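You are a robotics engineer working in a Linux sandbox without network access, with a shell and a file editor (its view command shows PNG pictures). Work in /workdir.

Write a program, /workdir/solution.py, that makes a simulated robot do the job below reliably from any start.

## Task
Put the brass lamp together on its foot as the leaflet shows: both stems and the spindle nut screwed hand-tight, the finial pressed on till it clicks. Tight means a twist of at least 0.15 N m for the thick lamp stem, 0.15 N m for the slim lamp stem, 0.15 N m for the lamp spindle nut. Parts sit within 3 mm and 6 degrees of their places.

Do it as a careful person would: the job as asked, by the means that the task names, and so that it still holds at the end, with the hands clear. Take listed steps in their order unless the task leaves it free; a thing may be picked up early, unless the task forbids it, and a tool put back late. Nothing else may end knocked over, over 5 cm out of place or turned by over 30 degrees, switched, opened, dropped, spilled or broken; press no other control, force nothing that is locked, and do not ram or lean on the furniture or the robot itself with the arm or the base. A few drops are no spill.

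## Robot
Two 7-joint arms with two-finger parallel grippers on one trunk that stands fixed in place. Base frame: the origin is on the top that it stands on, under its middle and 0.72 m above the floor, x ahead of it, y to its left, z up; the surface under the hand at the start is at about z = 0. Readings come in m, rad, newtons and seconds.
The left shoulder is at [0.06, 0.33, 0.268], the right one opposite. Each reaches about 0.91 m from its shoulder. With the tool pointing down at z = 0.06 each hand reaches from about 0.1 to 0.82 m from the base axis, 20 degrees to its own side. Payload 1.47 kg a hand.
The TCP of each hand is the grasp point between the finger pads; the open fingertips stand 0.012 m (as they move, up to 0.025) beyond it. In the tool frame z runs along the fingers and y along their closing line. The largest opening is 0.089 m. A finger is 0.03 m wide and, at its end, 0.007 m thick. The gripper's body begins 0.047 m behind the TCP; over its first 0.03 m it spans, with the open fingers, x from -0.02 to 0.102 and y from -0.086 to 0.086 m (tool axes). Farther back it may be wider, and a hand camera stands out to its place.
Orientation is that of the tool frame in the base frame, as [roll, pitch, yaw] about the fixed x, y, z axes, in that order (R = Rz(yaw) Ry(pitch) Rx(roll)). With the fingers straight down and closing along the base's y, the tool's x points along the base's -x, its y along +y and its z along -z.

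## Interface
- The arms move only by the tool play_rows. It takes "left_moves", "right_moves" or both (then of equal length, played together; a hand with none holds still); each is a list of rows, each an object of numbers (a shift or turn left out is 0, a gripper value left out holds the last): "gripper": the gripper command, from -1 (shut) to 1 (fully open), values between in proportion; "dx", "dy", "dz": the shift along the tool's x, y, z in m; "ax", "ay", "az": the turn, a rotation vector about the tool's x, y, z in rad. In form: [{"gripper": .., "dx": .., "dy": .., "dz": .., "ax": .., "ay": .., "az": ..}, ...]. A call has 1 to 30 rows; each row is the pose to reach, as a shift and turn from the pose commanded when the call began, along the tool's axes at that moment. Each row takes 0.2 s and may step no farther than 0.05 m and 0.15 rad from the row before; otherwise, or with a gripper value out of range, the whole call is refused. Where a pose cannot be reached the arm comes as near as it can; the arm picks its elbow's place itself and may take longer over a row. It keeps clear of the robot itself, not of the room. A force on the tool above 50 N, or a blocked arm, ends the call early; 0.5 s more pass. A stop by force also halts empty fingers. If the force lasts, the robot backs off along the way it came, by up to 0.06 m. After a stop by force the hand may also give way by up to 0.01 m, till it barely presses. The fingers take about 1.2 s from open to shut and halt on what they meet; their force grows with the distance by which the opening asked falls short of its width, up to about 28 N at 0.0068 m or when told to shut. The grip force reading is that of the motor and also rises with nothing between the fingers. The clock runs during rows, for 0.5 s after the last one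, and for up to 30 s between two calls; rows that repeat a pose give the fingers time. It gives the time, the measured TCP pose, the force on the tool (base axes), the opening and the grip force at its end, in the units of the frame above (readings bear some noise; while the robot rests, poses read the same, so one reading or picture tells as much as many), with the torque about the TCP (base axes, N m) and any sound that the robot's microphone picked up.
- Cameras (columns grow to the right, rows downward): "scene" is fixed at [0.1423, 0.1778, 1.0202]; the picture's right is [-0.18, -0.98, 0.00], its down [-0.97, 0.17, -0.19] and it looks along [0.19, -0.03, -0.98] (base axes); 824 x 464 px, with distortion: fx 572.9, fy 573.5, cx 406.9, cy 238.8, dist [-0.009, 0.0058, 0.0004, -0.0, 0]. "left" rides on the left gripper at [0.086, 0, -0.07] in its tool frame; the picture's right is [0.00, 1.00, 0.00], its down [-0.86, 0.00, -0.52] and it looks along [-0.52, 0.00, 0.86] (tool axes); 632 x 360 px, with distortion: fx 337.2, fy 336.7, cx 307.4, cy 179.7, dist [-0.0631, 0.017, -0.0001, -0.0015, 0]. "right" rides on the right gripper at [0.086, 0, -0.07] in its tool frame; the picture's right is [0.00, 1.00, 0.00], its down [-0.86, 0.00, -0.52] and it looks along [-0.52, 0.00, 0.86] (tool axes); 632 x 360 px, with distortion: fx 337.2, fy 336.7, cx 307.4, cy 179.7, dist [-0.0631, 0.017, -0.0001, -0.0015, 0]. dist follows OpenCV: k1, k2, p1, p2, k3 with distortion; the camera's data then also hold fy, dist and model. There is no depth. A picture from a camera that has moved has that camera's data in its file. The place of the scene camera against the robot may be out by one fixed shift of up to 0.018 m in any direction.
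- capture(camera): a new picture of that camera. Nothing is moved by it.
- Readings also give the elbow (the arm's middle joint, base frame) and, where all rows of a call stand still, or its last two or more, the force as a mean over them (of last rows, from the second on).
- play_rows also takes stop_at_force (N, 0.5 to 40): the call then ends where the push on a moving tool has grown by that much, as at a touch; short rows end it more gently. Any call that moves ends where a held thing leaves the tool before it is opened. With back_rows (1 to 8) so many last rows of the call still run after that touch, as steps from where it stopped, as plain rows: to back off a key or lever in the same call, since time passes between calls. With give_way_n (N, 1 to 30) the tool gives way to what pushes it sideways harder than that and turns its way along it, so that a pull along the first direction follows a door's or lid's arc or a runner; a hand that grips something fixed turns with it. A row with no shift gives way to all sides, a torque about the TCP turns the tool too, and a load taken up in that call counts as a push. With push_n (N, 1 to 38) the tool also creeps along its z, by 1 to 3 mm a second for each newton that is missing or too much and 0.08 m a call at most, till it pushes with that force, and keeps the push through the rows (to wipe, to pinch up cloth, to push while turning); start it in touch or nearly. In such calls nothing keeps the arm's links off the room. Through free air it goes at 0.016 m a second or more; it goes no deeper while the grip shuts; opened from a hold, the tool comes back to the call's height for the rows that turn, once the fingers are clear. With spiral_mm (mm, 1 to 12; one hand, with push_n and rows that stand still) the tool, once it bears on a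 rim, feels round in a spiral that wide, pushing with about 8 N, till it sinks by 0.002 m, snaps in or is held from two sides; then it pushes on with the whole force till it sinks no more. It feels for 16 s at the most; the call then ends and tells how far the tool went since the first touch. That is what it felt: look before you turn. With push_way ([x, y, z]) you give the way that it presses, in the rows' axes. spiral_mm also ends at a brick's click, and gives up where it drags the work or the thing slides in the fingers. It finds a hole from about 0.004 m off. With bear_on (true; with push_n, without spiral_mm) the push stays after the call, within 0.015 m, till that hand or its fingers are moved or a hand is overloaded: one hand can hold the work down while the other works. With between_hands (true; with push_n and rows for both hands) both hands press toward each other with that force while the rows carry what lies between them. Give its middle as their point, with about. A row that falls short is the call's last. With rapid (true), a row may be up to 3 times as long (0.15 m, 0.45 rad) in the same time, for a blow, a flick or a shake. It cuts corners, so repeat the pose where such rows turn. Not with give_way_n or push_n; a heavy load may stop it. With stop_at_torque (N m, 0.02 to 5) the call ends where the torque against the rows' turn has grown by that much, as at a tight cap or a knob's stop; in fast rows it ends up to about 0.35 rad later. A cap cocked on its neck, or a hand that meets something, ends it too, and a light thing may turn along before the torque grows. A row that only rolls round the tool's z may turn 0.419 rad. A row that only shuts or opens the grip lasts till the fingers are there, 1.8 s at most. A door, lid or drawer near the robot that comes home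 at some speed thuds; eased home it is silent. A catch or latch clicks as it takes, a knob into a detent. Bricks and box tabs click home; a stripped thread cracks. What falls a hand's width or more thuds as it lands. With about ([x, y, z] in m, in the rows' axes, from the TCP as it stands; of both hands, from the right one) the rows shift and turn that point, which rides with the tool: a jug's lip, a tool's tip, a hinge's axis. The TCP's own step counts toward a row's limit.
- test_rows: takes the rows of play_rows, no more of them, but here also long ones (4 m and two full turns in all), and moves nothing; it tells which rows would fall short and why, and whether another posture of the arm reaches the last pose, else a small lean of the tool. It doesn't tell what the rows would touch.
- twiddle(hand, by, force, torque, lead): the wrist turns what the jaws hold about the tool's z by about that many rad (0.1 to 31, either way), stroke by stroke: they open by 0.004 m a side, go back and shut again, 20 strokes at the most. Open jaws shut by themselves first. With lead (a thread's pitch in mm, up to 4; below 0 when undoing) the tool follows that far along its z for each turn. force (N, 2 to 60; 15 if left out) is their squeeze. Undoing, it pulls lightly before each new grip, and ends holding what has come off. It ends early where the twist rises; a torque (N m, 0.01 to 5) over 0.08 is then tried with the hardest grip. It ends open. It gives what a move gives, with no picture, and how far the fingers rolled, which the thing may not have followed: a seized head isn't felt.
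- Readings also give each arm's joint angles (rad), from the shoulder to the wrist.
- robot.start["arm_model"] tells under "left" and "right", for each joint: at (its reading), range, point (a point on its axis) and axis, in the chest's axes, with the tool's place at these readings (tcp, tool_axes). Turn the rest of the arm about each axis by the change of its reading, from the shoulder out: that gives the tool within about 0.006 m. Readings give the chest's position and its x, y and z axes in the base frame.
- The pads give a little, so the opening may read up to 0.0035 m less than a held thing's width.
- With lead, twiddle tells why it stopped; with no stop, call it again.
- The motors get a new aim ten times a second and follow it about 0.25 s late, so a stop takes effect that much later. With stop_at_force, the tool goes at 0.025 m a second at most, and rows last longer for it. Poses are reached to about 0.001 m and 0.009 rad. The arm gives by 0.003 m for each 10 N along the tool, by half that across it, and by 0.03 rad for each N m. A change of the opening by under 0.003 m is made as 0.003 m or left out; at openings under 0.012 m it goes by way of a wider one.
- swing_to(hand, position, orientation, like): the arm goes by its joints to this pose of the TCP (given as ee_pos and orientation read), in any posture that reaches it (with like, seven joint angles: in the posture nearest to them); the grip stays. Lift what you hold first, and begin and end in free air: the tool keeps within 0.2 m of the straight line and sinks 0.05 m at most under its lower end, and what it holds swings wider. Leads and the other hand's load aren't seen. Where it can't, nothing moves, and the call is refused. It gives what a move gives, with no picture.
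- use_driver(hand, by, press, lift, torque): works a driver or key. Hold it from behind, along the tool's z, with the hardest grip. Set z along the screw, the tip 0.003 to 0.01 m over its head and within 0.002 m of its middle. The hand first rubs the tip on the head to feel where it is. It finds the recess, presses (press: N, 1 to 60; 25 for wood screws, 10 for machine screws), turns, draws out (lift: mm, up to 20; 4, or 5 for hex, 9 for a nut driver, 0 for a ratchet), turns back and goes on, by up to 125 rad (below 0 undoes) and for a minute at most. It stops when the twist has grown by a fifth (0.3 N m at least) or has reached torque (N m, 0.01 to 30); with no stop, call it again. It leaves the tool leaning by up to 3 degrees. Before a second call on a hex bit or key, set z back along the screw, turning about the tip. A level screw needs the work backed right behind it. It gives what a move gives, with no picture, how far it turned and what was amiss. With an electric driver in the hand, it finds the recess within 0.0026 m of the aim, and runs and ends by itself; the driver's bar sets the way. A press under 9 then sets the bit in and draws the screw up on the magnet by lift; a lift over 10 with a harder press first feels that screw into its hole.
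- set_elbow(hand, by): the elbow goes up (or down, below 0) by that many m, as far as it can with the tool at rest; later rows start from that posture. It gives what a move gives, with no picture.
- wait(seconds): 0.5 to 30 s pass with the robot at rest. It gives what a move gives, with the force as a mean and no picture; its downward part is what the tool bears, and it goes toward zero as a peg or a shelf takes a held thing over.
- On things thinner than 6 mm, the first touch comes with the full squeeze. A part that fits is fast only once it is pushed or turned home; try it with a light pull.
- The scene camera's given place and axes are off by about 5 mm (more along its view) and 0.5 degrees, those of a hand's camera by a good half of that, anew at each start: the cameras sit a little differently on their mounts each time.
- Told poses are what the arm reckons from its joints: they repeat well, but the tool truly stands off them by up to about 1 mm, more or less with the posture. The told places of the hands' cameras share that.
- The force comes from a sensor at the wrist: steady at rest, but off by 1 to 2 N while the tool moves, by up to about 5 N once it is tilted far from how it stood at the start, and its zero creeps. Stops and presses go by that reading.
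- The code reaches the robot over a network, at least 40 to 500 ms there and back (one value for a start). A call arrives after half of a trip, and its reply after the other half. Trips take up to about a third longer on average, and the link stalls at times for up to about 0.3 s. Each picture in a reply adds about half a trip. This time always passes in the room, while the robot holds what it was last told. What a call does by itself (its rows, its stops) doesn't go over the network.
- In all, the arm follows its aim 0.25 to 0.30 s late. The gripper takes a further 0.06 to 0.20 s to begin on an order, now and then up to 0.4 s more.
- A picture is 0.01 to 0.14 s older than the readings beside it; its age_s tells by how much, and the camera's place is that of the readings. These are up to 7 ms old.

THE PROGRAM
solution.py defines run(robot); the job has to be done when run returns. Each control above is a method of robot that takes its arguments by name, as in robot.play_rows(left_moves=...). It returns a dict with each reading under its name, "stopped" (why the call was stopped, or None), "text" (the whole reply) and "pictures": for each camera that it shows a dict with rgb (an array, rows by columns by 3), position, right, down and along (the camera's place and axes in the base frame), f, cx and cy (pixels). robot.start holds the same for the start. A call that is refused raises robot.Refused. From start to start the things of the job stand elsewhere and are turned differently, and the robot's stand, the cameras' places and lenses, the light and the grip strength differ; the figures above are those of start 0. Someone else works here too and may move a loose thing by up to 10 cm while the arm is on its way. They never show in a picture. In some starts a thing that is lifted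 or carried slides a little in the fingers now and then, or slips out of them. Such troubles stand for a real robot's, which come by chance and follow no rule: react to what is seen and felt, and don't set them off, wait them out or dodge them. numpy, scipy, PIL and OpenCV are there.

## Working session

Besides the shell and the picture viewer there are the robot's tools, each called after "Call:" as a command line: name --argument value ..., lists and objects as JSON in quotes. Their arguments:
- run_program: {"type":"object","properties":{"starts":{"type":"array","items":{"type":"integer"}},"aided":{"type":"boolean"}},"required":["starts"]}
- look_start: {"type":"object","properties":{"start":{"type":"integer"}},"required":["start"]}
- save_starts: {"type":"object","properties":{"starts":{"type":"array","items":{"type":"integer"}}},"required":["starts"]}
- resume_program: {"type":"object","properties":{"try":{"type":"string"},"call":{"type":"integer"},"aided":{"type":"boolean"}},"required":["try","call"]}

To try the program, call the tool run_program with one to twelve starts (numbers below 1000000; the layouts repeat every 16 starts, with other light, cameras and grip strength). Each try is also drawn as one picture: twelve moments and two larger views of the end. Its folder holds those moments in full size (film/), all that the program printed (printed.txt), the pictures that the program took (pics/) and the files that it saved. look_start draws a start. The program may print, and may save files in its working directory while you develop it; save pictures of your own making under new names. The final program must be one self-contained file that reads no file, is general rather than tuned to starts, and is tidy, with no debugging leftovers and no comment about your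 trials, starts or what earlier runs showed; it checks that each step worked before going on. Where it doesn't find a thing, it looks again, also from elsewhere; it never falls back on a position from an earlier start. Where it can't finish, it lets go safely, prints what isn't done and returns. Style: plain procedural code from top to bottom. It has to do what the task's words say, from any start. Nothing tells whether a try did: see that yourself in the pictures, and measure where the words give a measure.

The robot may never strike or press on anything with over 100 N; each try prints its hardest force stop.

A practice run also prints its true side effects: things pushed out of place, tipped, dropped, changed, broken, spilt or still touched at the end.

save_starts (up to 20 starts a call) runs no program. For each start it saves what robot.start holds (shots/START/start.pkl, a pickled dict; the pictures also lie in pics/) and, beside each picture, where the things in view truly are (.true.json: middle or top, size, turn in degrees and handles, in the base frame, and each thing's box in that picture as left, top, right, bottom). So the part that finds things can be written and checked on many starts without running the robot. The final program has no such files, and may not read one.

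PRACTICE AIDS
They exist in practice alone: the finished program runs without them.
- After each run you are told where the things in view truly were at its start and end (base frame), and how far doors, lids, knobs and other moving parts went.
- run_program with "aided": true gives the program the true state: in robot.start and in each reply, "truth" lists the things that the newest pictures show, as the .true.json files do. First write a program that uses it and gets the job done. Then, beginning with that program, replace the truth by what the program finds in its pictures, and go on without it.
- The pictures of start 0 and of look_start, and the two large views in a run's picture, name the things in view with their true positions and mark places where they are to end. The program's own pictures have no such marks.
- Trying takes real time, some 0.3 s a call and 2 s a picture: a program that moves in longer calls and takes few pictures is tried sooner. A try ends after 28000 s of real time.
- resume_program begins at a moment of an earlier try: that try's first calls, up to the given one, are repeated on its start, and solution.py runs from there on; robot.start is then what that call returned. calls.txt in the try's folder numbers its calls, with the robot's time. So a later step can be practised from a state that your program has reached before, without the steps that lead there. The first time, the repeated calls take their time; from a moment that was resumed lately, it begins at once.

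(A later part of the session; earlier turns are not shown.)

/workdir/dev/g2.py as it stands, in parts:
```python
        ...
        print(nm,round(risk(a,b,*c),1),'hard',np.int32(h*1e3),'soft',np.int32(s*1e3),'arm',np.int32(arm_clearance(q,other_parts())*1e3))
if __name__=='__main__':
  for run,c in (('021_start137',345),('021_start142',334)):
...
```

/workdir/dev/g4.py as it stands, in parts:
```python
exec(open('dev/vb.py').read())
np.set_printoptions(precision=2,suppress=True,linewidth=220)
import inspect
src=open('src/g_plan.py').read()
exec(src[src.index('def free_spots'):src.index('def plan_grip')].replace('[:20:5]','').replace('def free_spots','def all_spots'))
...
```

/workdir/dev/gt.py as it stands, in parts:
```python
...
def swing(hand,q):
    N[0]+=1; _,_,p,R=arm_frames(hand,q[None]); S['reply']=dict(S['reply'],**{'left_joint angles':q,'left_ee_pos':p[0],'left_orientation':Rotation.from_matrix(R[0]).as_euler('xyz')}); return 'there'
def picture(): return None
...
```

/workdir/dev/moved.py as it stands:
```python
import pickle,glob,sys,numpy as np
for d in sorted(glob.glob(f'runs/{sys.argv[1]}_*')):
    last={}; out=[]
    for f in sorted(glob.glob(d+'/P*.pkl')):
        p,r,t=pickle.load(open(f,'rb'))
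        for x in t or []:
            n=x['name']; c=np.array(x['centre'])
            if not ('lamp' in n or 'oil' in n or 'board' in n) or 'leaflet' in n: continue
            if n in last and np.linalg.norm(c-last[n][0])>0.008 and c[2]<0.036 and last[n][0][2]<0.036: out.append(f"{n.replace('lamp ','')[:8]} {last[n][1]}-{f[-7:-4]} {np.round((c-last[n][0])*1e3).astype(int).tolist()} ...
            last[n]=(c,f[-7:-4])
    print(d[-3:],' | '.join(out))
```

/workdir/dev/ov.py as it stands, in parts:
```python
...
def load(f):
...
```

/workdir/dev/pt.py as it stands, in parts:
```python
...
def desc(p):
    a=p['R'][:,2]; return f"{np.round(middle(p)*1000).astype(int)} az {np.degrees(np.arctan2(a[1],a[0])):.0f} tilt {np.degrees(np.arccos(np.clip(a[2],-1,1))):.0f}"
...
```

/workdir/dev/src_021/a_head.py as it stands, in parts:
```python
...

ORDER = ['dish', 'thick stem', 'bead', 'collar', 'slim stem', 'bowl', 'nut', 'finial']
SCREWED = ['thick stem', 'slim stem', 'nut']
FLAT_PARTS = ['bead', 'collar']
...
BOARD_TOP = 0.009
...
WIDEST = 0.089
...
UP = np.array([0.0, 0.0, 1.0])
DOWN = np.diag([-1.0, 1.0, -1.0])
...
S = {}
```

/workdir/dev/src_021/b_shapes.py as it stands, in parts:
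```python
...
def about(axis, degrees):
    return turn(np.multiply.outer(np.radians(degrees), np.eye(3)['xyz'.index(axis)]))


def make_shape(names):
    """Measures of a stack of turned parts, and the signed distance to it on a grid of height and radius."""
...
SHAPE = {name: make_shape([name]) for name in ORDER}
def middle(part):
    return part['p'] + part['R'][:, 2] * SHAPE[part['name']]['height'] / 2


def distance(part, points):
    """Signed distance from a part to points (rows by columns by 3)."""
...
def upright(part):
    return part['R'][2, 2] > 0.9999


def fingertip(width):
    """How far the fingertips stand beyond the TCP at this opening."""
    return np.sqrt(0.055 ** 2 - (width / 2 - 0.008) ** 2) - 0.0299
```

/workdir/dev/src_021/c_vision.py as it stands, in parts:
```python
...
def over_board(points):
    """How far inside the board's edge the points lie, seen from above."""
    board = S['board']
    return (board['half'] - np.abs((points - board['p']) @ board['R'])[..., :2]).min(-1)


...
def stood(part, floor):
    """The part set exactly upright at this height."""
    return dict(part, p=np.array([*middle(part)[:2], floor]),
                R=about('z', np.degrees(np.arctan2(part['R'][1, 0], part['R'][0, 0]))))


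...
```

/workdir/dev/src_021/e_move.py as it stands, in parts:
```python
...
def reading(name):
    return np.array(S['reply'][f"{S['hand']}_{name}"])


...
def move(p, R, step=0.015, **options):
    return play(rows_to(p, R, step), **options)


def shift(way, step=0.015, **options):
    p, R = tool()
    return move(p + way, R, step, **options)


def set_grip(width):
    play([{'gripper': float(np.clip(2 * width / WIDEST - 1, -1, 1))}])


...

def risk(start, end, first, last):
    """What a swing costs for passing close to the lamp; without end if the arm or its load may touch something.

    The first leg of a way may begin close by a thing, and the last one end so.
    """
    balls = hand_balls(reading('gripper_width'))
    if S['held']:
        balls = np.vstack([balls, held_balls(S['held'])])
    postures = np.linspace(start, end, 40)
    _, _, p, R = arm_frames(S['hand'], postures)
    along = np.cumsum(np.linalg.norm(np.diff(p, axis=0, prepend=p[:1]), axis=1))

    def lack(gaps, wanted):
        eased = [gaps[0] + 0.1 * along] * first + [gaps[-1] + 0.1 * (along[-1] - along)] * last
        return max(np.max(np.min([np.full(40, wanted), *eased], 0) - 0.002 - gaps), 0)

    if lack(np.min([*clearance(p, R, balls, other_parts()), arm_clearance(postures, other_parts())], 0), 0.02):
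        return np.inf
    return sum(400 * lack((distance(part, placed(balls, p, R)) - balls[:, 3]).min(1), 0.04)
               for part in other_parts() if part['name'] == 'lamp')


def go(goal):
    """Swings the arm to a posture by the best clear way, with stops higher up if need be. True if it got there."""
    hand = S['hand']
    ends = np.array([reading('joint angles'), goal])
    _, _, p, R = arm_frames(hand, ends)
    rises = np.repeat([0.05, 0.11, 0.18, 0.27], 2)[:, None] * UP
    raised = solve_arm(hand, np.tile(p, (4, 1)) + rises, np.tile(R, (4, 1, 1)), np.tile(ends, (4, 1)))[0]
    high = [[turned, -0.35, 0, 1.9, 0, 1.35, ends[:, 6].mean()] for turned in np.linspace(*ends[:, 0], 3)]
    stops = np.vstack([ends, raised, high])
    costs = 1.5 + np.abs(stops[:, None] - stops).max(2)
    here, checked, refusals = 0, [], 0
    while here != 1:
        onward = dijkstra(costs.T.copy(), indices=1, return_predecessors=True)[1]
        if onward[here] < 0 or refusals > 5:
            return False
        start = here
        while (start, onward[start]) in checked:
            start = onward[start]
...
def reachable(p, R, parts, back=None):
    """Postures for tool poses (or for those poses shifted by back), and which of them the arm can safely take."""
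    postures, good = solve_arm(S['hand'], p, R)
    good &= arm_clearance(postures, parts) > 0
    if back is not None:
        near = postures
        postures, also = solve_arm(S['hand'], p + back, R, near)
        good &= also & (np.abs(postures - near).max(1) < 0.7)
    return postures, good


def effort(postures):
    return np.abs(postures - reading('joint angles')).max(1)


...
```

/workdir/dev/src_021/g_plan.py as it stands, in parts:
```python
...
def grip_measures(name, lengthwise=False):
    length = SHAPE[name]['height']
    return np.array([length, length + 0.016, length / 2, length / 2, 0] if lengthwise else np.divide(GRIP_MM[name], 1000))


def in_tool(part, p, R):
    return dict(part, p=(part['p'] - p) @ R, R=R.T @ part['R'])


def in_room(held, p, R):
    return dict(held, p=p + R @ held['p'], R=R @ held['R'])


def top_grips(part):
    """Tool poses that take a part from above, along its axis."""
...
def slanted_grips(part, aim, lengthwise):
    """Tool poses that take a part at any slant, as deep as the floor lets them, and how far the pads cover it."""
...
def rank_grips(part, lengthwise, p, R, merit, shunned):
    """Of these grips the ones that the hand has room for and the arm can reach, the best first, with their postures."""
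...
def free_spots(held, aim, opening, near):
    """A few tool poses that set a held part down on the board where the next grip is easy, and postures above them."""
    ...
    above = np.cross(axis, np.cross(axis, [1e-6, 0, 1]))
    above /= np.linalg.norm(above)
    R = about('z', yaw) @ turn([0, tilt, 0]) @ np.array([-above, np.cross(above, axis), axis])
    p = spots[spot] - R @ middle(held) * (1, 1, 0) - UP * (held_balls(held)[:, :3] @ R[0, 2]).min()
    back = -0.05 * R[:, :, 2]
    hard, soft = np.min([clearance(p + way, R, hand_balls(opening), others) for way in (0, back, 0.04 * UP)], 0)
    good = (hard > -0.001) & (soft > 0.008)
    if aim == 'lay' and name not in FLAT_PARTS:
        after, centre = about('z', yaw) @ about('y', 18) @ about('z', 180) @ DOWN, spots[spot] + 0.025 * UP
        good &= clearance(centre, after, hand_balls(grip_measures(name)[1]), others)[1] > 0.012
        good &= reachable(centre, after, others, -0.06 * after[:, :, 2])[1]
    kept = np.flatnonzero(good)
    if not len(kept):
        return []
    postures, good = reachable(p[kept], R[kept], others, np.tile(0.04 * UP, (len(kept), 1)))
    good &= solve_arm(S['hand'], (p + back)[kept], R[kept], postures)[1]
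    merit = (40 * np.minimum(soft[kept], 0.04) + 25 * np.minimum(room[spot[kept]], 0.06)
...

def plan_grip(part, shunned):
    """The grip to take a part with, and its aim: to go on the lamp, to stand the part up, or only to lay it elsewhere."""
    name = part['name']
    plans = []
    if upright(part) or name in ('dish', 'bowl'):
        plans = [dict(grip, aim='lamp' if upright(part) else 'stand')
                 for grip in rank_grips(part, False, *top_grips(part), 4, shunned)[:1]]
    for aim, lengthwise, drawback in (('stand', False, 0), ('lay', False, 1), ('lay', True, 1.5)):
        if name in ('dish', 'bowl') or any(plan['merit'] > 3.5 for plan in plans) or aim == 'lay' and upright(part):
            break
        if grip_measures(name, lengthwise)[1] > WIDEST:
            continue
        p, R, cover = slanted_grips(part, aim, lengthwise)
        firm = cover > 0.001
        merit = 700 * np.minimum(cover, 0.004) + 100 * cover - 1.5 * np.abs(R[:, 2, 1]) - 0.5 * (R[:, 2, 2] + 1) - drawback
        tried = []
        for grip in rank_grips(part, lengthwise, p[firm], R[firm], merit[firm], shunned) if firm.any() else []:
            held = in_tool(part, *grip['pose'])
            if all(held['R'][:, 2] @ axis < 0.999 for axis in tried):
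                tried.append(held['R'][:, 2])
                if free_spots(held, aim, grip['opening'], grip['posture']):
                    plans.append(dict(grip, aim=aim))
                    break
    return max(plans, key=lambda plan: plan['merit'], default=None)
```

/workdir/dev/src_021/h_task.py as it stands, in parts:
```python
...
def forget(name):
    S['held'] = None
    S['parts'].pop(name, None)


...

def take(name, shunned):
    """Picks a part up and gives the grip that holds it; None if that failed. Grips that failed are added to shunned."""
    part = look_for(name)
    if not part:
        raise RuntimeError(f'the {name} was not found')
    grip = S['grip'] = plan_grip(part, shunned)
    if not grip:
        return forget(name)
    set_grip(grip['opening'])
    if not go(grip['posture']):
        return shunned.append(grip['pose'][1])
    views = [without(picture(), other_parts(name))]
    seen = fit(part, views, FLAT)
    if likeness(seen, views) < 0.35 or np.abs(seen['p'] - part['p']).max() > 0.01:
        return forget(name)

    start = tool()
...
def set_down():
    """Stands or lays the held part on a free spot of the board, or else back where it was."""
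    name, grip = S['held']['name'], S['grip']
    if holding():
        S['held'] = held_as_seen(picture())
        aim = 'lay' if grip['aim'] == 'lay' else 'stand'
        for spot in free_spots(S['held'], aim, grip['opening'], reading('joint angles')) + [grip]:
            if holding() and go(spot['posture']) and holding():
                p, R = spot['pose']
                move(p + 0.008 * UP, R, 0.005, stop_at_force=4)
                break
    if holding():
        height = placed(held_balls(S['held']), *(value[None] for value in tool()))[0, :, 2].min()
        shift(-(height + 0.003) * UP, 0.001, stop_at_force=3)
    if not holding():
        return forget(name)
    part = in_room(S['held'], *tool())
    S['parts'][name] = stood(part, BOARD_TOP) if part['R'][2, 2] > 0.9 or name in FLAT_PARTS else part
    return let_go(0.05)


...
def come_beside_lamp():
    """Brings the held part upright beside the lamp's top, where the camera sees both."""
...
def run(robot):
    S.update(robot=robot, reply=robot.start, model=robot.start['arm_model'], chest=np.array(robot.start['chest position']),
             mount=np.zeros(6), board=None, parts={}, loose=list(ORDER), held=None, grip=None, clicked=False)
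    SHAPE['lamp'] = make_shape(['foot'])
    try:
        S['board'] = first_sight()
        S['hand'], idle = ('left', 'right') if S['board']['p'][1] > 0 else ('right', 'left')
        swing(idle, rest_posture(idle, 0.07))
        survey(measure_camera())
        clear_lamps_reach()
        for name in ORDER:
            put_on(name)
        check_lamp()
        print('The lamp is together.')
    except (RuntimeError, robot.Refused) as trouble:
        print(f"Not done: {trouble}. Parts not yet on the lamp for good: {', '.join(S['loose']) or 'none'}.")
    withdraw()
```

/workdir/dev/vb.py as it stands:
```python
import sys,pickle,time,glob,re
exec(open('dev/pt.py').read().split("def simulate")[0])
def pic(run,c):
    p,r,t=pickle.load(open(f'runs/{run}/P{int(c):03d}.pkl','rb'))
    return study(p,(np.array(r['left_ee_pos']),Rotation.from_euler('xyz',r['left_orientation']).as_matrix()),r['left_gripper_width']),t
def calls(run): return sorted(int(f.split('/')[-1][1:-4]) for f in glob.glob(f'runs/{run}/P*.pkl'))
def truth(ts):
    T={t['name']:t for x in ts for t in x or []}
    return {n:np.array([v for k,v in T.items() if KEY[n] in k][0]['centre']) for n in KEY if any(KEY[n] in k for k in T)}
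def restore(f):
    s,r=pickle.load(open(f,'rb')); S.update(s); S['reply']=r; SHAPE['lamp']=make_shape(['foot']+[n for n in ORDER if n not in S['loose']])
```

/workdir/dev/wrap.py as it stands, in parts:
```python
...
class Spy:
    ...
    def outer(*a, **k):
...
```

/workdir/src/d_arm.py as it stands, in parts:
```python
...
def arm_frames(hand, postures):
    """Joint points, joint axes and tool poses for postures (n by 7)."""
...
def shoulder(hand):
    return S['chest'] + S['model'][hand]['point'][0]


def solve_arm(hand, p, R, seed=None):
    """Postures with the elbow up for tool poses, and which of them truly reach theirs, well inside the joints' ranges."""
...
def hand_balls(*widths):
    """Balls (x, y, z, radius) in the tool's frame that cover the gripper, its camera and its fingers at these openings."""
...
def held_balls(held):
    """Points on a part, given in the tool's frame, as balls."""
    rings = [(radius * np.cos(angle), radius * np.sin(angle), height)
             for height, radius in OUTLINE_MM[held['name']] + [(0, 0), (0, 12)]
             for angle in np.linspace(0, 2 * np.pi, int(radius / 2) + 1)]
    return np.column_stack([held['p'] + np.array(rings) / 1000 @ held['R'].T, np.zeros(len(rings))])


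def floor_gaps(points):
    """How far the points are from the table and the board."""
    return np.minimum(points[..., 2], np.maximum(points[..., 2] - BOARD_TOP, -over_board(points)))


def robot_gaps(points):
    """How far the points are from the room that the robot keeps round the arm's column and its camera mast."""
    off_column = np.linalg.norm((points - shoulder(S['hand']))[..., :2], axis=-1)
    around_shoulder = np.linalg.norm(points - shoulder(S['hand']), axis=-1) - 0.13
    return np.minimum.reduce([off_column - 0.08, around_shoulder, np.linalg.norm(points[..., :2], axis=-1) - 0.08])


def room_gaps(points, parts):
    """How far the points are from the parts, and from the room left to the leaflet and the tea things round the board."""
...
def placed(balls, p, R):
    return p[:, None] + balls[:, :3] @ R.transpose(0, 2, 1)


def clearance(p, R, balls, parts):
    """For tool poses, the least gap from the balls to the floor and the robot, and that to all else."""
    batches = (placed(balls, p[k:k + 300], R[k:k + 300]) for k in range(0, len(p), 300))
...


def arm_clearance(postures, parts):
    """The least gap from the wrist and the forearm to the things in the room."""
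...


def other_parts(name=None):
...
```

```bash
cd /workdir && python3 - <<'E'
p='src/e_move.py'; s=open(p).read()
a=s.index('def risk('); b=s.index('    costs = 1.5 +')
s=s[:a]+'''def risk(start, end, first, last):
    """What a swing costs for passing close to things; without end if the arm or its load may touch one.

    The first leg of a way may begin close by a thing, and the last one end so.
    """
    balls = hand_balls(reading('gripper_width'))
    if S['held']:
        balls = np.vstack([balls, held_balls(S['held'])])
    postures = np.linspace(start, end, 40)
    _, _, p, R = arm_frames(S['hand'], postures)
    along = np.cumsum(np.linalg.norm(np.diff(p, axis=0, prepend=p[:1]), axis=1))

    def lack(gaps, wanted, slope):
        eased = [gaps[0] + slope * along] * first + [gaps[-1] + slope * (along[-1] - along)] * last
        return max(np.max(np.min([np.full(40, wanted), *eased], 0) - 0.002 - gaps), 0)

    gaps = np.min([*clearance(p, R, balls, other_parts()), arm_clearance(postures, other_parts())], 0)
    if lack(gaps, 0.009, 0):
        return np.inf
    return 2000 * lack(gaps, 0.02, 0.1) + sum(400 * lack((distance(part, placed(balls, p, R)) - balls[:, 3]).min(1), 0.04, 0.1)
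                                              for part in other_parts() if part['name'] == 'lamp')


def go(goal):
    """Swings the arm to a posture by the best clear way, with stops higher up if need be. True if it got there."""
    hand = S['hand']
    ends = np.array([reading('joint angles'), goal])
    _, _, p, R = arm_frames(hand, ends)
    rises = np.repeat([0.05, 0.11, 0.18, 0.27], 2)[:, None] * UP
    raised = solve_arm(hand, np.tile(p, (4, 1)) + rises, np.tile(R, (4, 1, 1)), np.tile(ends, (4, 1)))[0]
    high = [[turned, -0.35, 0, 1.9, 0, 1.35, ends[:, 6].mean()] for turned in np.linspace(*ends[:, 0], 3)]
    tucked = [[turned, -1.15, 0, 2.8, 0, 1.3, roll] for turned in ends[:, 0] for roll in (-1.5, 1.5)]
    stops = np.vstack([ends, raised, high, tucked])
'''+s[b:]
open(p,'w').write(s)

p='src/g_plan.py'; s=open(p).read()
s=s.replace("[:20:5]","[:30:6]")
a=s.index('def plan_grip(')
s=s[:a]+'''def slanted_plans(part, aim, lengthwise, drawback, shunned):
    """Grips at a slant with which a part can be stood or laid down; one that leaves few spots for it loses merit."""
    p, R, cover = slanted_grips(part, aim, lengthwise)
    firm = cover > 0.001
    merit = 700 * np.minimum(cover, 0.004) + 100 * cover - 1.5 * np.abs(R[:, 2, 1]) - 0.5 * (R[:, 2, 2] + 1) - drawback
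    plans, tried = [], []
    for grip in rank_grips(part, lengthwise, p[firm], R[firm], merit[firm], shunned) if firm.any() else []:
        held = in_tool(part, *grip['pose'])
        if any(plan['merit'] >= grip['merit'] for plan in plans):
            break
        if all(held['R'][:, 2] @ axis < 0.999 for axis in tried):
            tried.append(held['R'][:, 2])
            spots = len(free_spots(held, aim, grip['opening'], grip['posture']))
            plans += [dict(grip, aim=aim, merit=grip['merit'] - 0.4 * (5 - spots))] * (spots > 0)
    return plans


def plan_grip(part, shunned):
    """The grip to take a part with, and its aim: to go on the lamp, to stand the part up, or only to lay it elsewhere."""
    name = part['name']
    plans = []
    if upright(part) or name in ('dish', 'bowl'):
        plans = [dict(grip, aim='lamp' if upright(part) else 'stand')
                 for grip in rank_grips(part, False, *top_grips(part), 4, shunned)[:1]]
    for aim, lengthwise, drawback in (('stand', False, 0), ('lay', False, 1), ('lay', True, 1.5)):
        if name in ('dish', 'bowl') or any(plan['merit'] > 3.5 for plan in plans) or aim == 'lay' and upright(part):
            break
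        if grip_measures(name, lengthwise)[1] <= WIDEST:
            plans += slanted_plans(part, aim, lengthwise, drawback * (1 + S['laid'].count(name)), shunned)
    return max(plans, key=lambda plan: plan['merit'], default=None)


def prospect(held, spot):
    """The merit of the best grip to stand a part up once it lies at this spot."""
    return max([plan['merit'] for plan in slanted_plans(in_room(held, *spot['pose']), 'stand', False, 0, [])], default=-9)
'''
s=s.replace("about('y', 18)","about('y', 24)")
open(p,'w').write(s)

p='src/h_task.py'; s=open(p).read()
s=s.replace('''        for spot in free_spots(S['held'], aim, grip['opening'], reading('joint angles')) + [grip]:
''','''        spots = free_spots(S['held'], aim, grip['opening'], reading('joint angles'))
        if aim == 'lay' and name not in FLAT_PARTS:
            spots.sort(key=lambda spot: -min(prospect(S['held'], spot), 4.5))
        S['laid'] += [name] * (aim == 'lay')
        for spot in spots + [grip]:
''')
s=s.replace("grip=None, clicked=False)","grip=None, laid=[], clicked=False)")
open(p,'w').write(s)
E
sed -i "s/S.update(s); S\['reply'\]=r;/S.update(s); S.setdefault('laid',[]); S['reply']=r;/" dev/vb.py
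cat > dev/map.py <<'E'
# map.py seed n : random placements, whole pick sequence simulated offline
exec(open('dev/vb.py').read())
rng=np.random.default_rng(int(sys.argv[1])); N=[0]
def swing(hand,q):
    N[0]+=1; _,_,p,R=arm_frames(hand,q[None]); S['reply']=dict(S['reply'],**{'left_joint angles':q,'left_ee_pos':p[0],'left_orientation':Rotation.from_matrix(R[0]).as_euler('xyz')}); return 'there'
def at(p,R,q): swing('left',solve_arm('left',p[None],R[None],q[None])[0][0])
def lying(n,x,y,az):
    tilt={'finial':rng.choice([90,114]),'slim stem':90,'thick stem':rng.choice([90,96])}.get(n,90) if n not in ('dish','bowl','collar','bead') else (rng.choice([0,180]) if n in FLAT_PARTS else 0)
    part={'name':n,'p':np.zeros(3),'R':about('z',az)@about('y',tilt)}
    part['p']=part['p']+np.array([x,y,0])-middle(part)*(1,1,0)
    pts=held_balls(part)[:,:3]; on=over_board(pts)>0
    if on.any() and not on.all(): 
        if over_board(middle(part))<0.005: return None
    part['p'][2]+=BOARD_TOP*on.any()-pts[:,2].min(); pts=held_balls(part)[:,:3]
    if np.linalg.norm(pts[:,:2]-[0.06,0.33],axis=1).min()<0.062 or np.linalg.norm(pts[:,:2],axis=1).min()<0.06: return None
    if distance(S['parts']['lamp'],pts[None]).min()<0: return None
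    if room_gaps(pts[None],[]).min()<-0.005: return None
    return part
def sequence(n):
    o=''; shunned=[]
    for k in range(6):
        part=S['parts'][n]; g=S['grip']=plan_grip(part,shunned)
        if not g: return o+' NOPLAN'
        S['reply']['left_gripper_width']=g['opening']; N[0]=0
        if not go(g['posture']): o+=' GOFAIL'; shunned.append(g['pose'][1]); continue
        p,R=g['pose']; o+=f" {g['aim']}{'L' if g['width']!=grip_measures(n)[0] else ''}{g['merit']:.1f}/{N[0]}"
        S['held']=in_tool(S['parts'].pop(n),p,R); at(p+0.04*UP,R,g['posture']); S['reply']['left_gripper_width']=g['width']; N[0]=0
        if g['aim']=='lamp': r=come_beside_lamp(); S['held']=None; return o+(' OK' if r else ' BESIDEFAIL')
        spots=free_spots(S['held'],g['aim'],g['opening'],reading('joint angles'))
        if g['aim']=='lay' and n not in FLAT_PARTS: spots.sort(key=lambda s:-min(prospect(S['held'],s),4.5))
        S['laid']+=[n]*(g['aim']=='lay')
        for sp in spots+[g]:
            if go(sp['posture']): break
            o+=' spotfail'
        new=in_room(S['held'],*sp['pose']); S['held']=None
        S['parts'][n]=stood(new,BOARD_TOP) if new['R'][2,2]>0.9 or n in FLAT_PARTS else new
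        at(sp['pose'][0]-0.05*sp['pose'][1][:,2],sp['pose'][1],sp['posture'])
    return o+' LOOP'
def setup(n,fy):
    restore('runs/021_start137/S339_set_down.pkl'); S.update(held=None,laid=[],board={'p':np.array([0.342,fy,0]),'R':np.eye(3),'half':np.array([0.17,0.215])},parts={'lamp':{'name':'lamp','p':np.array([0.302,fy,0.009]),'R':np.eye(3)}})
    SHAPE['lamp']=make_shape(['foot']+ORDER[:ORDER.index(n)]); swing('left',solve_arm('left',np.array([[0.40,fy,0.33]]),(about('z',160)@DOWN)[None])[0][0])
if __name__=='__main__':
  k=0
  while k<int(sys.argv[2]):
    n=rng.choice(['thick stem','slim stem','nut','finial','slim stem','nut','finial','bead','collar','bowl']); fy=rng.choice([0.175,0.225,0.225,0.325]); setup(n,fy)
    x,y,az=rng.uniform(0.0,0.6),fy+rng.uniform(-0.27,0.27),rng.uniform(-180,180)
    part=lying(n,x,y,az)
    if not part: continue
    k+=1; S['parts'][n]=part; t=time.process_time(); o=sequence(n)
    print(f"{n[:5]:5s} fy {fy} {x*1e3:4.0f} {y*1e3:4.0f} dy {(y-fy)*1e3:4.0f} az {az:4.0f} col {np.hypot(x-.06,y-.33)*1e3:3.0f} lamp {np.hypot(x-.302,y-fy)*1e3:3.0f} {time.process_time()-t:.0f}s{o}",flush=True)
E
export OMP_NUM_THREADS=1 OPENBLAS_NUM_THREADS=1; (timeout 500 python3 dev/map.py 1 150 > pics/map1.txt 2>&1 &) ; timeout 500 python3 dev/map.py 2 150 > pics/map2.txt 2>&1; cat pics/map[12].txt | wc -l; cat pics/map[12].txt | grep -c "OK$"; cat pics/map[12].txt | grep -v "OK$" | sort -k4 -n | cut -c1-130
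```

```text
298
263
slim  fy 0.225    4  190 dy  -35 az  -78 col 150 lamp 300 9s GOFAIL GOFAIL GOFAIL GOFAIL GOFAIL GOFAIL LOOP
slim  fy 0.225   13  401 dy  176 az -158 col  85 lamp 339 0s NOPLAN
finia fy 0.225   28  416 dy  191 az   51 col  92 lamp 334 0s NOPLAN
finia fy 0.225   33   77 dy -148 az  117 col 254 lamp 307 0s NOPLAN
bowl  fy 0.325   38  155 dy -170 az  -16 col 177 lamp 314 0s NOPLAN
bowl  fy 0.325   39  145 dy -180 az  -80 col 186 lamp 319 0s NOPLAN
bowl  fy 0.325   50  225 dy -100 az   79 col 105 lamp 271 0s NOPLAN
thick fy 0.225   57   59 dy -166 az  118 col 271 lamp 296 0s NOPLAN
slim  fy 0.225   59  232 dy    7 az  105 col  98 lamp 243 0s NOPLAN
bowl  fy 0.225   60  212 dy  -13 az   50 col 118 lamp 242 0s NOPLAN
nut   fy 0.175   78  234 dy   59 az -129 col  98 lamp 232 0s NOPLAN
finia fy 0.225   90  -21 dy -246 az   44 col 352 lamp 324 0s NOPLAN
slim  fy 0.225   91  254 dy   29 az   66 col  82 lamp 213 0s NOPLAN
bowl  fy 0.225   97   60 dy -165 az   49 col 272 lamp 263 0s NOPLAN
bead  fy 0.325   99  258 dy  -67 az  -66 col  82 lamp 214 1s NOPLAN
bowl  fy 0.175   99  -29 dy -204 az  113 col 362 lamp 288 0s NOPLAN
bowl  fy 0.225  113  167 dy  -58 az  -97 col 171 lamp 198 0s NOPLAN
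finia fy 0.325  118  593 dy  268 az  -92 col 269 lamp 325 19s lay1.2/2 spotfail spotfail spotfail spotfail spotfail lay0.3/1 spotf
bowl  fy 0.175  120  160 dy  -15 az  -57 col 180 lamp 183 0s NOPLAN
finia fy 0.175  123  407 dy  232 az   59 col  99 lamp 293 0s NOPLAN
colla fy 0.225  127  404 dy  179 az -157 col 100 lamp 250 0s NOPLAN
thick fy 0.225  128  458 dy  233 az   43 col 145 lamp 291 0s NOPLAN
bowl  fy 0.225  130   27 dy -198 az   66 col 311 lamp 263 0s NOPLAN
slim  fy 0.225  133  387 dy  162 az  112 col  92 lamp 234 0s NOPLAN
finia fy 0.175  150  236 dy   61 az  119 col 130 lamp 164 1s NOPLAN
nut   fy 0.225  155  367 dy  142 az   71 col 102 lamp 205 0s NOPLAN
finia fy 0.225  170  480 dy  255 az  -56 col 186 lamp 288 0s NOPLAN
bead  fy 0.325  177  572 dy  247 az  -50 col 269 lamp 277 13s stand-0.9/2 spotfail spotfail spotfail spotfail spotfail stand3.0/1 
bowl  fy 0.325  185  243 dy  -82 az -111 col 152 lamp 143 0s NOPLAN
slim  fy 0.175  191  436 dy  261 az  -41 col 168 lamp 283 0s NOPLAN
thick fy 0.175  196  415 dy  240 az  168 col 160 lamp 263 0s NOPLAN
bowl  fy 0.325  202  427 dy  102 az -101 col 172 lamp 143 0s NOPLAN
bowl  fy 0.225  236  362 dy  137 az   51 col 179 lamp 152 0s NOPLAN
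finia fy 0.175  236  200 dy   25 az   46 col 218 lamp  71 25s lay-4.6/2 spotfail spotfail spotfail spotfail spotfail lay-5.6/1 spo
finia fy 0.225  500  462 dy  237 az    3 col 460 lamp 309 0s NOPLAN
```

```bash
cd /workdir && python3 dev/moved.py 020 | cut -c1-220; cat > dev/tr.py <<'E'
exec(open('dev/vb.py').read())
run,key=sys.argv[1:3]
for c in calls(run)[:int(sys.argv[3])]:
    p,r,t=pickle.load(open(f'runs/{run}/P{c:03d}.pkl','rb'))
    print(c,f"t{r['time_s']:.0f}",[(x['centre'],x.get('tilt'),x.get('yaw',x.get('turn'))) for x in t or [] if key in x['name']],end=' | ')
E
python3 dev/tr.py 021_start132 slim 23; echo; echo; python3 dev/tr.py 020_start116 slim 30
```

```text
112 
113 
114 drip dis 086-097 [-27, -88, 7] | drip dis 131-139 [7, 4, -6] | spindle  366-377 [15, 36, 0] | foot 484-495 [2, -14, 0]
115 spindle  096-105 [21, -9, 0]
116 slim ste 123-132 [-56, 31, -9]
117 
118 
119 pointed  419-428 [10, 6, 0] | blue pol 419-428 [10, 7, 0]
120 
124 
126 
127 slim ste 197-209 [-16, 2, 0] | spindle  319-331 [29, -34, -2]
4 t8 [([0.181, 0.263, 0.022], 90, 63.0)] | 7 t11 [([0.181, 0.263, 0.022], 90, 63.0)] | 10 t14 [([0.181, 0.263, 0.022], 90, 63.0)] | 13 t18 [([0.181, 0.263, 0.022], 90, 63.0)] | 16 t29 [([0.181, 0.263, 0.022], 90, 63.0)] | 19 t33 [([0.181, 0.263, 0.022], 90, 63.0)] | 22 t37 [([0.181, 0.263, 0.022], 90, 63.0)] | 25 t40 [([0.181, 0.263, 0.022], 90, 63.0)] | 28 t52 [([0.181, 0.263, 0.022], 90, 63.0)] | 31 t56 [([0.181, 0.263, 0.022], 90, 63.0)] | 34 t63 [([0.181, 0.263, 0.022], 90, 63.0)] | 37 t66 [([0.181, 0.263, 0.022], 90, 63.0)] | 40 t72 [([0.181, 0.263, 0.022], 90, 63.0)] | 43 t74 [([0.181, 0.263, 0.022], 90, 63.0)] | 46 t81 [([0.181, 0.263, 0.022], 90, 63.0)] | 49 t86 [([0.181, 0.263, 0.022], 90, 63.0)] | 53 t92 [([0.181, 0.263, 0.022], 90, 63.0)]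 | 56 t97 [([0.181, 0.263, 0.022], 90, 63.0)] | 60 t109 [([0.181, 0.263, 0.022], 90, 63.0)] | 69 t124 [([0.125, 0.295, 0.013], 89, -23.0)] | 79 t144 [([0.125, 0.295, 0.013], 89, -23.0)] | 87 t156 [([0.125, 0.295, 0.013], 89, -23.0)] | 98 t175 [([0.125, 0.295, 0.013], 89, -23.0)] | 

4 t8 [([0.181, 0.263, 0.022], 90, 63.0)] | 7 t12 [([0.181, 0.263, 0.022], 90, 63.0)] | 10 t15 [([0.181, 0.263, 0.022], 90, 63.0)] | 13 t19 [([0.181, 0.263, 0.022], 90, 63.0)] | 16 t25 [([0.181, 0.263, 0.022], 90, 63.0)] | 19 t29 [([0.181, 0.263, 0.022], 90, 63.0)] | 22 t33 [([0.181, 0.263, 0.022], 90, 63.0)] | 25 t37 [([0.181, 0.263, 0.022], 90, 63.0)] | 28 t48 [([0.181, 0.263, 0.022], 90, 63.0)] | 31 t52 [([0.181, 0.263, 0.022], 90, 63.0)] | 34 t60 [([0.181, 0.263, 0.022], 90, 63.0)] | 40 t70 [([0.181, 0.263, 0.022], 90, 63.0)] | 43 t76 [([0.181, 0.263, 0.022], 90, 63.0)] | 46 t79 [([0.181, 0.263, 0.022], 90, 63.0)] | 49 t86 [([0.181, 0.263, 0.022], 90, 63.0)] | 52 t89 [([0.181, 0.263, 0.022], 90, 63.0)] | 56 t98 [([0.181, 0.263, 0.022], 90, 63.0)] | 60 t104 [([0.181, 0.263, 0.022], 90, 63.0)] | 64 t113 [([0.181, 0.263, 0.022], 90, 63.0)] | 67 t117 [([0.181, 0.263, 0.022], 90, 63.0)] | 70 t121 [([0.181, 0.263, 0.022], 90, 63.0)] | 73 t124 [([0.181, 0.263, 0.022], 90, 63.0)] | 76 t131 [([0.181, 0.263, 0.022], 90, 63.0)] | 80 t137 [([0.181, 0.263, 0.022], 90, 63.0)] | 84 t143 [([0.181, 0.263, 0.022], 90, 63.0)] | 87 t146 [([0.181, 0.263, 0.022], 90, 63.0)] | 90 t149 [([0.181, 0.263, 0.022], 90, 63.0)] | 93 t153 [([0.181, 0.263, 0.022], 90, 63.0)] | 96 t159 [([0.181, 0.263, 0.022], 90, 63.0)] | 100 t168 [([0.181, 0.263, 0.022], 90, 63.0)] | 
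```

```bash
cd /workdir && cat > dev/g5.py <<'E'
import sys; sys.argv=sys.argv[:1]+['1']
exec(open('dev/map.py').read().split("if __name__")[0])
last=lambda r:sorted(glob.glob(f'runs/{r}/S*_take.pkl'))
for f,n in ((last('021_start142')[-16],'nut'),(last('021_start137')[-16],'nut'),(last('021_start137')[-15],'nut'),(last('021_start133')[-16],'finial'),(last('021_start133')[-3],'finial'),(last('021_start132')[-15],'slim stem')):
    restore(f); S['laid']=[]
    if n not in S['parts']:
        restore(sorted(glob.glob(f.rsplit('/',1)[0]+'/S*_take.pkl'))[-3]); S['laid']=[]
        S['parts'][n]={'nut':{'name':'nut','R':about('z',124)@about('y',103),'p':np.zeros(3)},'slim stem':{'name':n,'R':about('z',62)@about('y',90),'p':np.zeros(3)}}[n]
        S['parts'][n]['p']=np.array({'nut':[.0202,.2117,.0134],'slim stem':[.125,.295,.0126]}[n])-middle(S['parts'][n])
    t=time.process_time(); print(f,desc(S['parts'][n]),sequence(n),f'{time.process_time()-t:.0f}s')
E
python3 dev/g5.py; grep -A6 "< survey" runs/021_start132/log.txt | grep slim | tail -2
```

```text
runs/021_start142/S333_take.pkl [ 20 212  13] az 124 tilt 103  GOFAIL GOFAIL GOFAIL GOFAIL GOFAIL GOFAIL LOOP 17s
runs/021_start137/S310_take.pkl [173 148  21] az -155 tilt 91  lay4.0/2 stand4.8/1 lamp5.7/2 OK 6s
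runs/021_start137/S329_take.pkl [369 101  21] az -180 tilt 90  stand4.7/1 lamp5.7/2 OK 1s
runs/021_start133/S402_take.pkl [417 256  21] az 127 tilt 90  stand4.9/2 lamp5.7/2 OK 1s
runs/021_start133/S640_take.pkl [418 347  23] az 140 tilt 90  stand5.0/1 lamp5.7/2 OK 1s
runs/021_start132/S185_take.pkl [125 295  13] az 62 tilt 90  NOPLAN 0s
      slim stem mid [125.8 296.9 12.6] az -114 tilt 90.3 truth [125.0 295.0 13.0] tilt 89
      slim stem mid [125.9 296.8 12.7] az -113 tilt 90.6 truth [125.0 295.0 13.0] tilt 89
```

```bash
cd /workdir && cat > dev/g6.py <<'E'
exec(open('dev/vb.py').read())
np.set_printoptions(precision=2,suppress=True,linewidth=220)
restore('runs/021_start142/S334_gofail.pkl')
balls=hand_balls(0.05); best=[]
for j2 in np.arange(-1.6,-0.5,0.1):
  for j4 in (2.7,2.9,3.05):
    for j6 in (0.9,1.1,1.3,1.5,1.7,1.9):
      for j7 in (-1.5,0,1.5):
        q=np.array([[j1,j2,0,j4,0,j6,j7] for j1 in np.linspace(1.3,2.3,11)]); _,_,p,R=arm_frames('left',q); h,s=clearance(p,R,balls,other_parts())
        best.append((h.min(),j2,j4,j6,j7,*(p[0]-[0.06,.33,0])))
print(np.array(sorted(best)[::-1][:6]))
for f in sorted(glob.glob('runs/021_start142/G*.pkl')): print(pickle.load(open(f,'rb'))[0])
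E
python3 dev/g6.py
```

```text
[[-0.   -1.2   2.7   1.5   1.5   0.05 -0.19  0.29]
 [-0.   -1.2   2.7   1.5  -1.5   0.05 -0.19  0.29]
 [-0.   -1.1   2.7   1.5  -1.5   0.05 -0.19  0.27]
 [-0.   -1.1   2.7   1.5   1.5   0.05 -0.19  0.27]
 [-0.   -1.2   2.7   1.7   0.    0.04 -0.14  0.27]
 [-0.01 -1.3   2.9   1.3  -1.5   0.06 -0.2   0.24]]
[ 2.47 -0.44  0.    2.93 -0.25  1.2   0.15]
[ 2.21 -0.54  0.    2.95 -0.18  1.15 -1.7 ]
[ 2.28 -0.55  0.    2.96 -0.15  1.16  1.49]
[ 2.47 -0.44  0.    2.93 -0.25  1.2   0.15]
[ 2.21 -0.54  0.    2.95 -0.18  1.15 -1.7 ]
[ 2.28 -0.55  0.    2.96 -0.15  1.16  1.49]
[ 2.47 -0.44  0.    2.93 -0.25  1.2   0.15]
[ 2.21 -0.54  0.    2.95 -0.18  1.15 -1.7 ]
[ 2.28 -0.55  0.    2.96 -0.15  1.16  1.49]
[ 2.47 -0.44  0.    2.93 -0.25  1.2   0.15]
[ 2.21 -0.54  0.    2.95 -0.18  1.15 -1.7 ]
[ 2.28 -0.55  0.    2.96 -0.15  1.16  1.49]
[ 2.47 -0.44  0.    2.93 -0.25  1.2   0.15]
[ 2.21 -0.54  0.    2.95 -0.18  1.15 -1.7 ]
[ 2.28 -0.55  0.    2.96 -0.15  1.16  1.49]
[ 2.47 -0.44  0.    2.93 -0.25  1.2   0.15]
```

```bash
cd /workdir && python3 - <<'E'
p='src/e_move.py'; s=open(p).read()
s=s.replace("""    tucked = [[turned, -1.15, 0, 2.8, 0, 1.3, roll] for turned in ends[:, 0] for roll in (-1.5, 1.5)]
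    stops = np.vstack([ends, raised, high, tucked])
""","""    stops = np.vstack([ends, raised, high])
""")
s=s.replace("""    good &= arm_clearance(postures, parts) > 0
""","""    # The arm can't get past the camera mast, so it keeps ahead of its shoulder.
    good &= (arm_clearance(postures, parts) > 0) & (np.abs(postures[:, 0]) < 1.6)
""")
open(p,'w').write(s)

p='src/g_plan.py'; s=open(p).read()
s+='''

def openness(points, parts):
    """How much room the hand has about these places on the floor, up to what any grip needs."""
    return np.minimum.reduce([robot_gaps(points) - 0.06, points[..., 0] - 0.08, np.full(points.shape[:-1], 0.08),
                              room_gaps(points * (1, 1, 0) + 0.06 * UP, parts)])


def plan_push(part):
    """A stroke of the shut fingers that pushes a part out into the open: its start, its way and a posture above it."""
    others, balls = other_parts(part['name']), hand_balls(0)
    centre, skin = middle(part), held_balls(part)[:, :3]
    ways = about('z', np.arange(0, 360, 15))[:, :, 0]
    swept = (skin + np.linspace(0, 0.06, 7)[:, None, None] * ways[:, None, None]).reshape(len(ways), -1, 3)
    gaps = np.minimum.reduce([floor_gaps(swept), robot_gaps(swept) + 0.017, room_gaps(swept, others)])
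    gain = openness((centre + 0.06 * ways)[None], others)[0] - openness(centre[None, None], others)[0]
    gain *= gaps.min(1) > min(gaps[0, :len(skin)].min(), 0) - 0.003

    yaw, lean, spin, aside, behind = np.reshape(np.meshgrid(
        np.arange(0, 360, 20), [10, 25, 40, 55], np.arange(0, 360, 45), [0, -0.012, 0.012], [0.022, 0.037]), (5, -1))
    R = about('z', yaw) @ about('y', lean) @ about('z', spin) @ DOWN
    for way in [ways[k] for k in np.argsort(-gain) if gain[k] > 0.008]:
        tips = (centre * (1, 1, 0) + np.outer(((skin - centre) @ way).min() - behind, way)
                + np.outer(aside, np.cross(UP, way)))
        p = tips - R[:, :, 2] * fingertip(0)
        p[:, 2] += skin[:, 2].min() + 0.004 - placed(balls[balls[:, 3] == 0], p, R)[..., 2].min(1)
        stroke = np.outer(behind + 0.05, way)
        hard, soft = np.min([clearance(p + step, R, balls, others) for step in (0.05 * UP, 0, stroke / 2, stroke)], 0)
        off = [(distance(part, placed(balls, p + step, R)) - balls[:, 3]).min(1)
               for step in (0.02 * UP, 0, 0.35 * stroke, 0.5 * stroke, 0.65 * stroke)]
        kept = np.flatnonzero((hard > 0) & (soft > 0.003) & (np.min(off[:2], 0) > 0.003) & (np.min(off[2:], 0) < -0.002))
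        if len(kept):
            postures, good = reachable(p[kept], R[kept], others, np.tile(0.05 * UP, (len(kept), 1)))
            good &= reachable((p + stroke)[kept], R[kept], others, np.tile(0.05 * UP, (len(kept), 1)))[1]
            merit = 150 * np.minimum(soft, 0.02) - 60 * np.abs(aside) - 30 * behind - lean / 40
            for k in [k for k in np.argsort(0.1 * effort(postures) - merit[kept]) if good[k]][:1]:
                return {'pose': (p[kept[k]], R[kept[k]]), 'stroke': stroke[kept[k]], 'posture': postures[k]}
    return None
'''
open(p,'w').write(s)

p='src/h_task.py'; s=open(p).read()
s=s.replace('''def take(name, shunned):''','''def push_into_open(part):
    """Pushes a part that can't well be gripped where it lies to a place with more room. True if the hand got at it."""
    push = plan_push(part)
    if not push:
        return False
    set_grip(0)
    if not go(push['posture']):
        return False
    if move(*push['pose'], 0.005, stop_at_force=4):
        shift(push['stroke'], 0.004, stop_at_force=6)
    shift(0.05 * UP - 0.1 * push['stroke'], 0.006, stop_at_force=10)
    return True


def take(name, shunned):''')
s=s.replace('''    if not grip:
        return forget(name)
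    set_grip(grip['opening'])''','''    if (not grip or grip['merit'] < 0) and push_into_open(part) or not grip:
        return forget(name)
    set_grip(grip['opening'])''')
open(p,'w').write(s)

p='dev/map.py'; s=open(p).read()
s=s.replace("""        if not g: return o+' NOPLAN'
""","""        if not g or g['merit']<0:
            u=plan_push(part); S['reply']['left_gripper_width']=0.0
            if u and go(u['posture']):
                w=u['stroke']/np.linalg.norm(u['stroke']); o+=f" push{np.degrees(np.arctan2(w[1],w[0])):.0f}"; part['p']=part['p']+0.055*w; at(u['pose'][0]+0.9*u['stroke']+0.05*UP,u['pose'][1],u['posture']); S['reply']['left_gripper_width']=0.089
                go(solve_arm('left',np.array([[0.40,0.22,0.33]]),(about('z',160)@DOWN)[None])[0][0]); continue
            if u: o+=' pushGOFAIL'
        if not g: return o+' NOPLAN'
""").replace("for k in range(6):","for k in range(8):")
s=s.replace("    k+=1; S['parts'][n]=part;","    if len(sys.argv)>3 and openness(middle(part)[None,None],other_parts())[0,0]>0.04: continue\n    k+=1; S['parts'][n]=part;")
open(p,'w').write(s)
E
python3 dev/g5.py | sed -n '1p;6p'
export OMP_NUM_THREADS=1 OPENBLAS_NUM_THREADS=1; (timeout 420 python3 dev/map.py 1 80 hard > pics/map1.txt 2>&1 &) ; timeout 420 python3 dev/map.py 2 80 hard > pics/map2.txt 2>&1; cat pics/map[12].txt | wc -l; cat pics/map[12].txt | grep -c "OK$"; cat pics/map[12].txt | grep -c "push.*OK$"; cat pics/map[12].txt | grep -v "OK$" | sort -k4 -n | cut -c1-130
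```

```text
runs/021_start142/S333_take.pkl [ 20 212  13] az 124 tilt 103  push-15 lay4.0/2 stand4.9/2 lamp5.7/2 OK 5s
runs/021_start132/S185_take.pkl [125 295  13] az 62 tilt 90  push60 push75 pushGOFAIL NOPLAN 4s
152
126
22
bowl  fy 0.325   11  143 dy -182 az -143 col 194 lamp 344 1s pushGOFAIL NOPLAN
nut   fy 0.225   11  103 dy -122 az  159 col 232 lamp 315 2s pushGOFAIL NOPLAN
slim  fy 0.225   13  401 dy  176 az -158 col  85 lamp 339 2s NOPLAN
bowl  fy 0.225   21  465 dy  240 az   91 col 140 lamp 369 4s NOPLAN
finia fy 0.225   28  416 dy  191 az   51 col  92 lamp 334 1s NOPLAN
finia fy 0.225   33   77 dy -148 az  117 col 254 lamp 307 2s pushGOFAIL NOPLAN
bowl  fy 0.325   38  155 dy -170 az  -16 col 177 lamp 314 0s pushGOFAIL NOPLAN
bowl  fy 0.325   39  145 dy -180 az  -80 col 186 lamp 319 0s pushGOFAIL NOPLAN
nut   fy 0.225   46  418 dy  193 az  -66 col  89 lamp 320 2s NOPLAN
bowl  fy 0.325   50  225 dy -100 az   79 col 105 lamp 271 1s pushGOFAIL NOPLAN
bowl  fy 0.225   60  212 dy  -13 az   50 col 118 lamp 242 1s push-30 push-45 NOPLAN
slim  fy 0.325   67  414 dy   89 az  -46 col  84 lamp 252 2s pushGOFAIL NOPLAN
bowl  fy 0.225   97   60 dy -165 az   49 col 272 lamp 263 1s push75 push60 NOPLAN
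bowl  fy 0.225  113  167 dy  -58 az  -97 col 171 lamp 198 0s push-45 NOPLAN
finia fy 0.325  118  593 dy  268 az  -92 col 269 lamp 325 24s lay1.2/2 spotfail spotfail spotfail spotfail spotfail lay0.3/1 spotf
bowl  fy 0.175  120  160 dy  -15 az  -57 col 180 lamp 183 0s NOPLAN
finia fy 0.175  123  407 dy  232 az   59 col  99 lamp 293 2s NOPLAN
colla fy 0.225  127  404 dy  179 az -157 col 100 lamp 250 2s push105 NOPLAN
thick fy 0.225  128  458 dy  233 az   43 col 145 lamp 291 0s NOPLAN
slim  fy 0.225  133  387 dy  162 az  112 col  92 lamp 234 20s push105 GOFAIL GOFAIL GOFAIL GOFAIL GOFAIL GOFAIL GOFAIL LOOP
finia fy 0.225  170  480 dy  255 az  -56 col 186 lamp 288 0s NOPLAN
slim  fy 0.175  191  436 dy  261 az  -41 col 168 lamp 283 0s NOPLAN
thick fy 0.175  196  415 dy  240 az  168 col 160 lamp 263 0s NOPLAN
nut   fy 0.225  221  259 dy   34 az  146 col 176 lamp  88 15s push60 GOFAIL GOFAIL GOFAIL GOFAIL GOFAIL GOFAIL GOFAIL LOOP
finia fy 0.225  500  462 dy  237 az    3 col 460 lamp 309 1s NOPLAN
finia fy 0.225  512   -5 dy -230 az    7 col 563 lamp 312 0s NOPLAN
```

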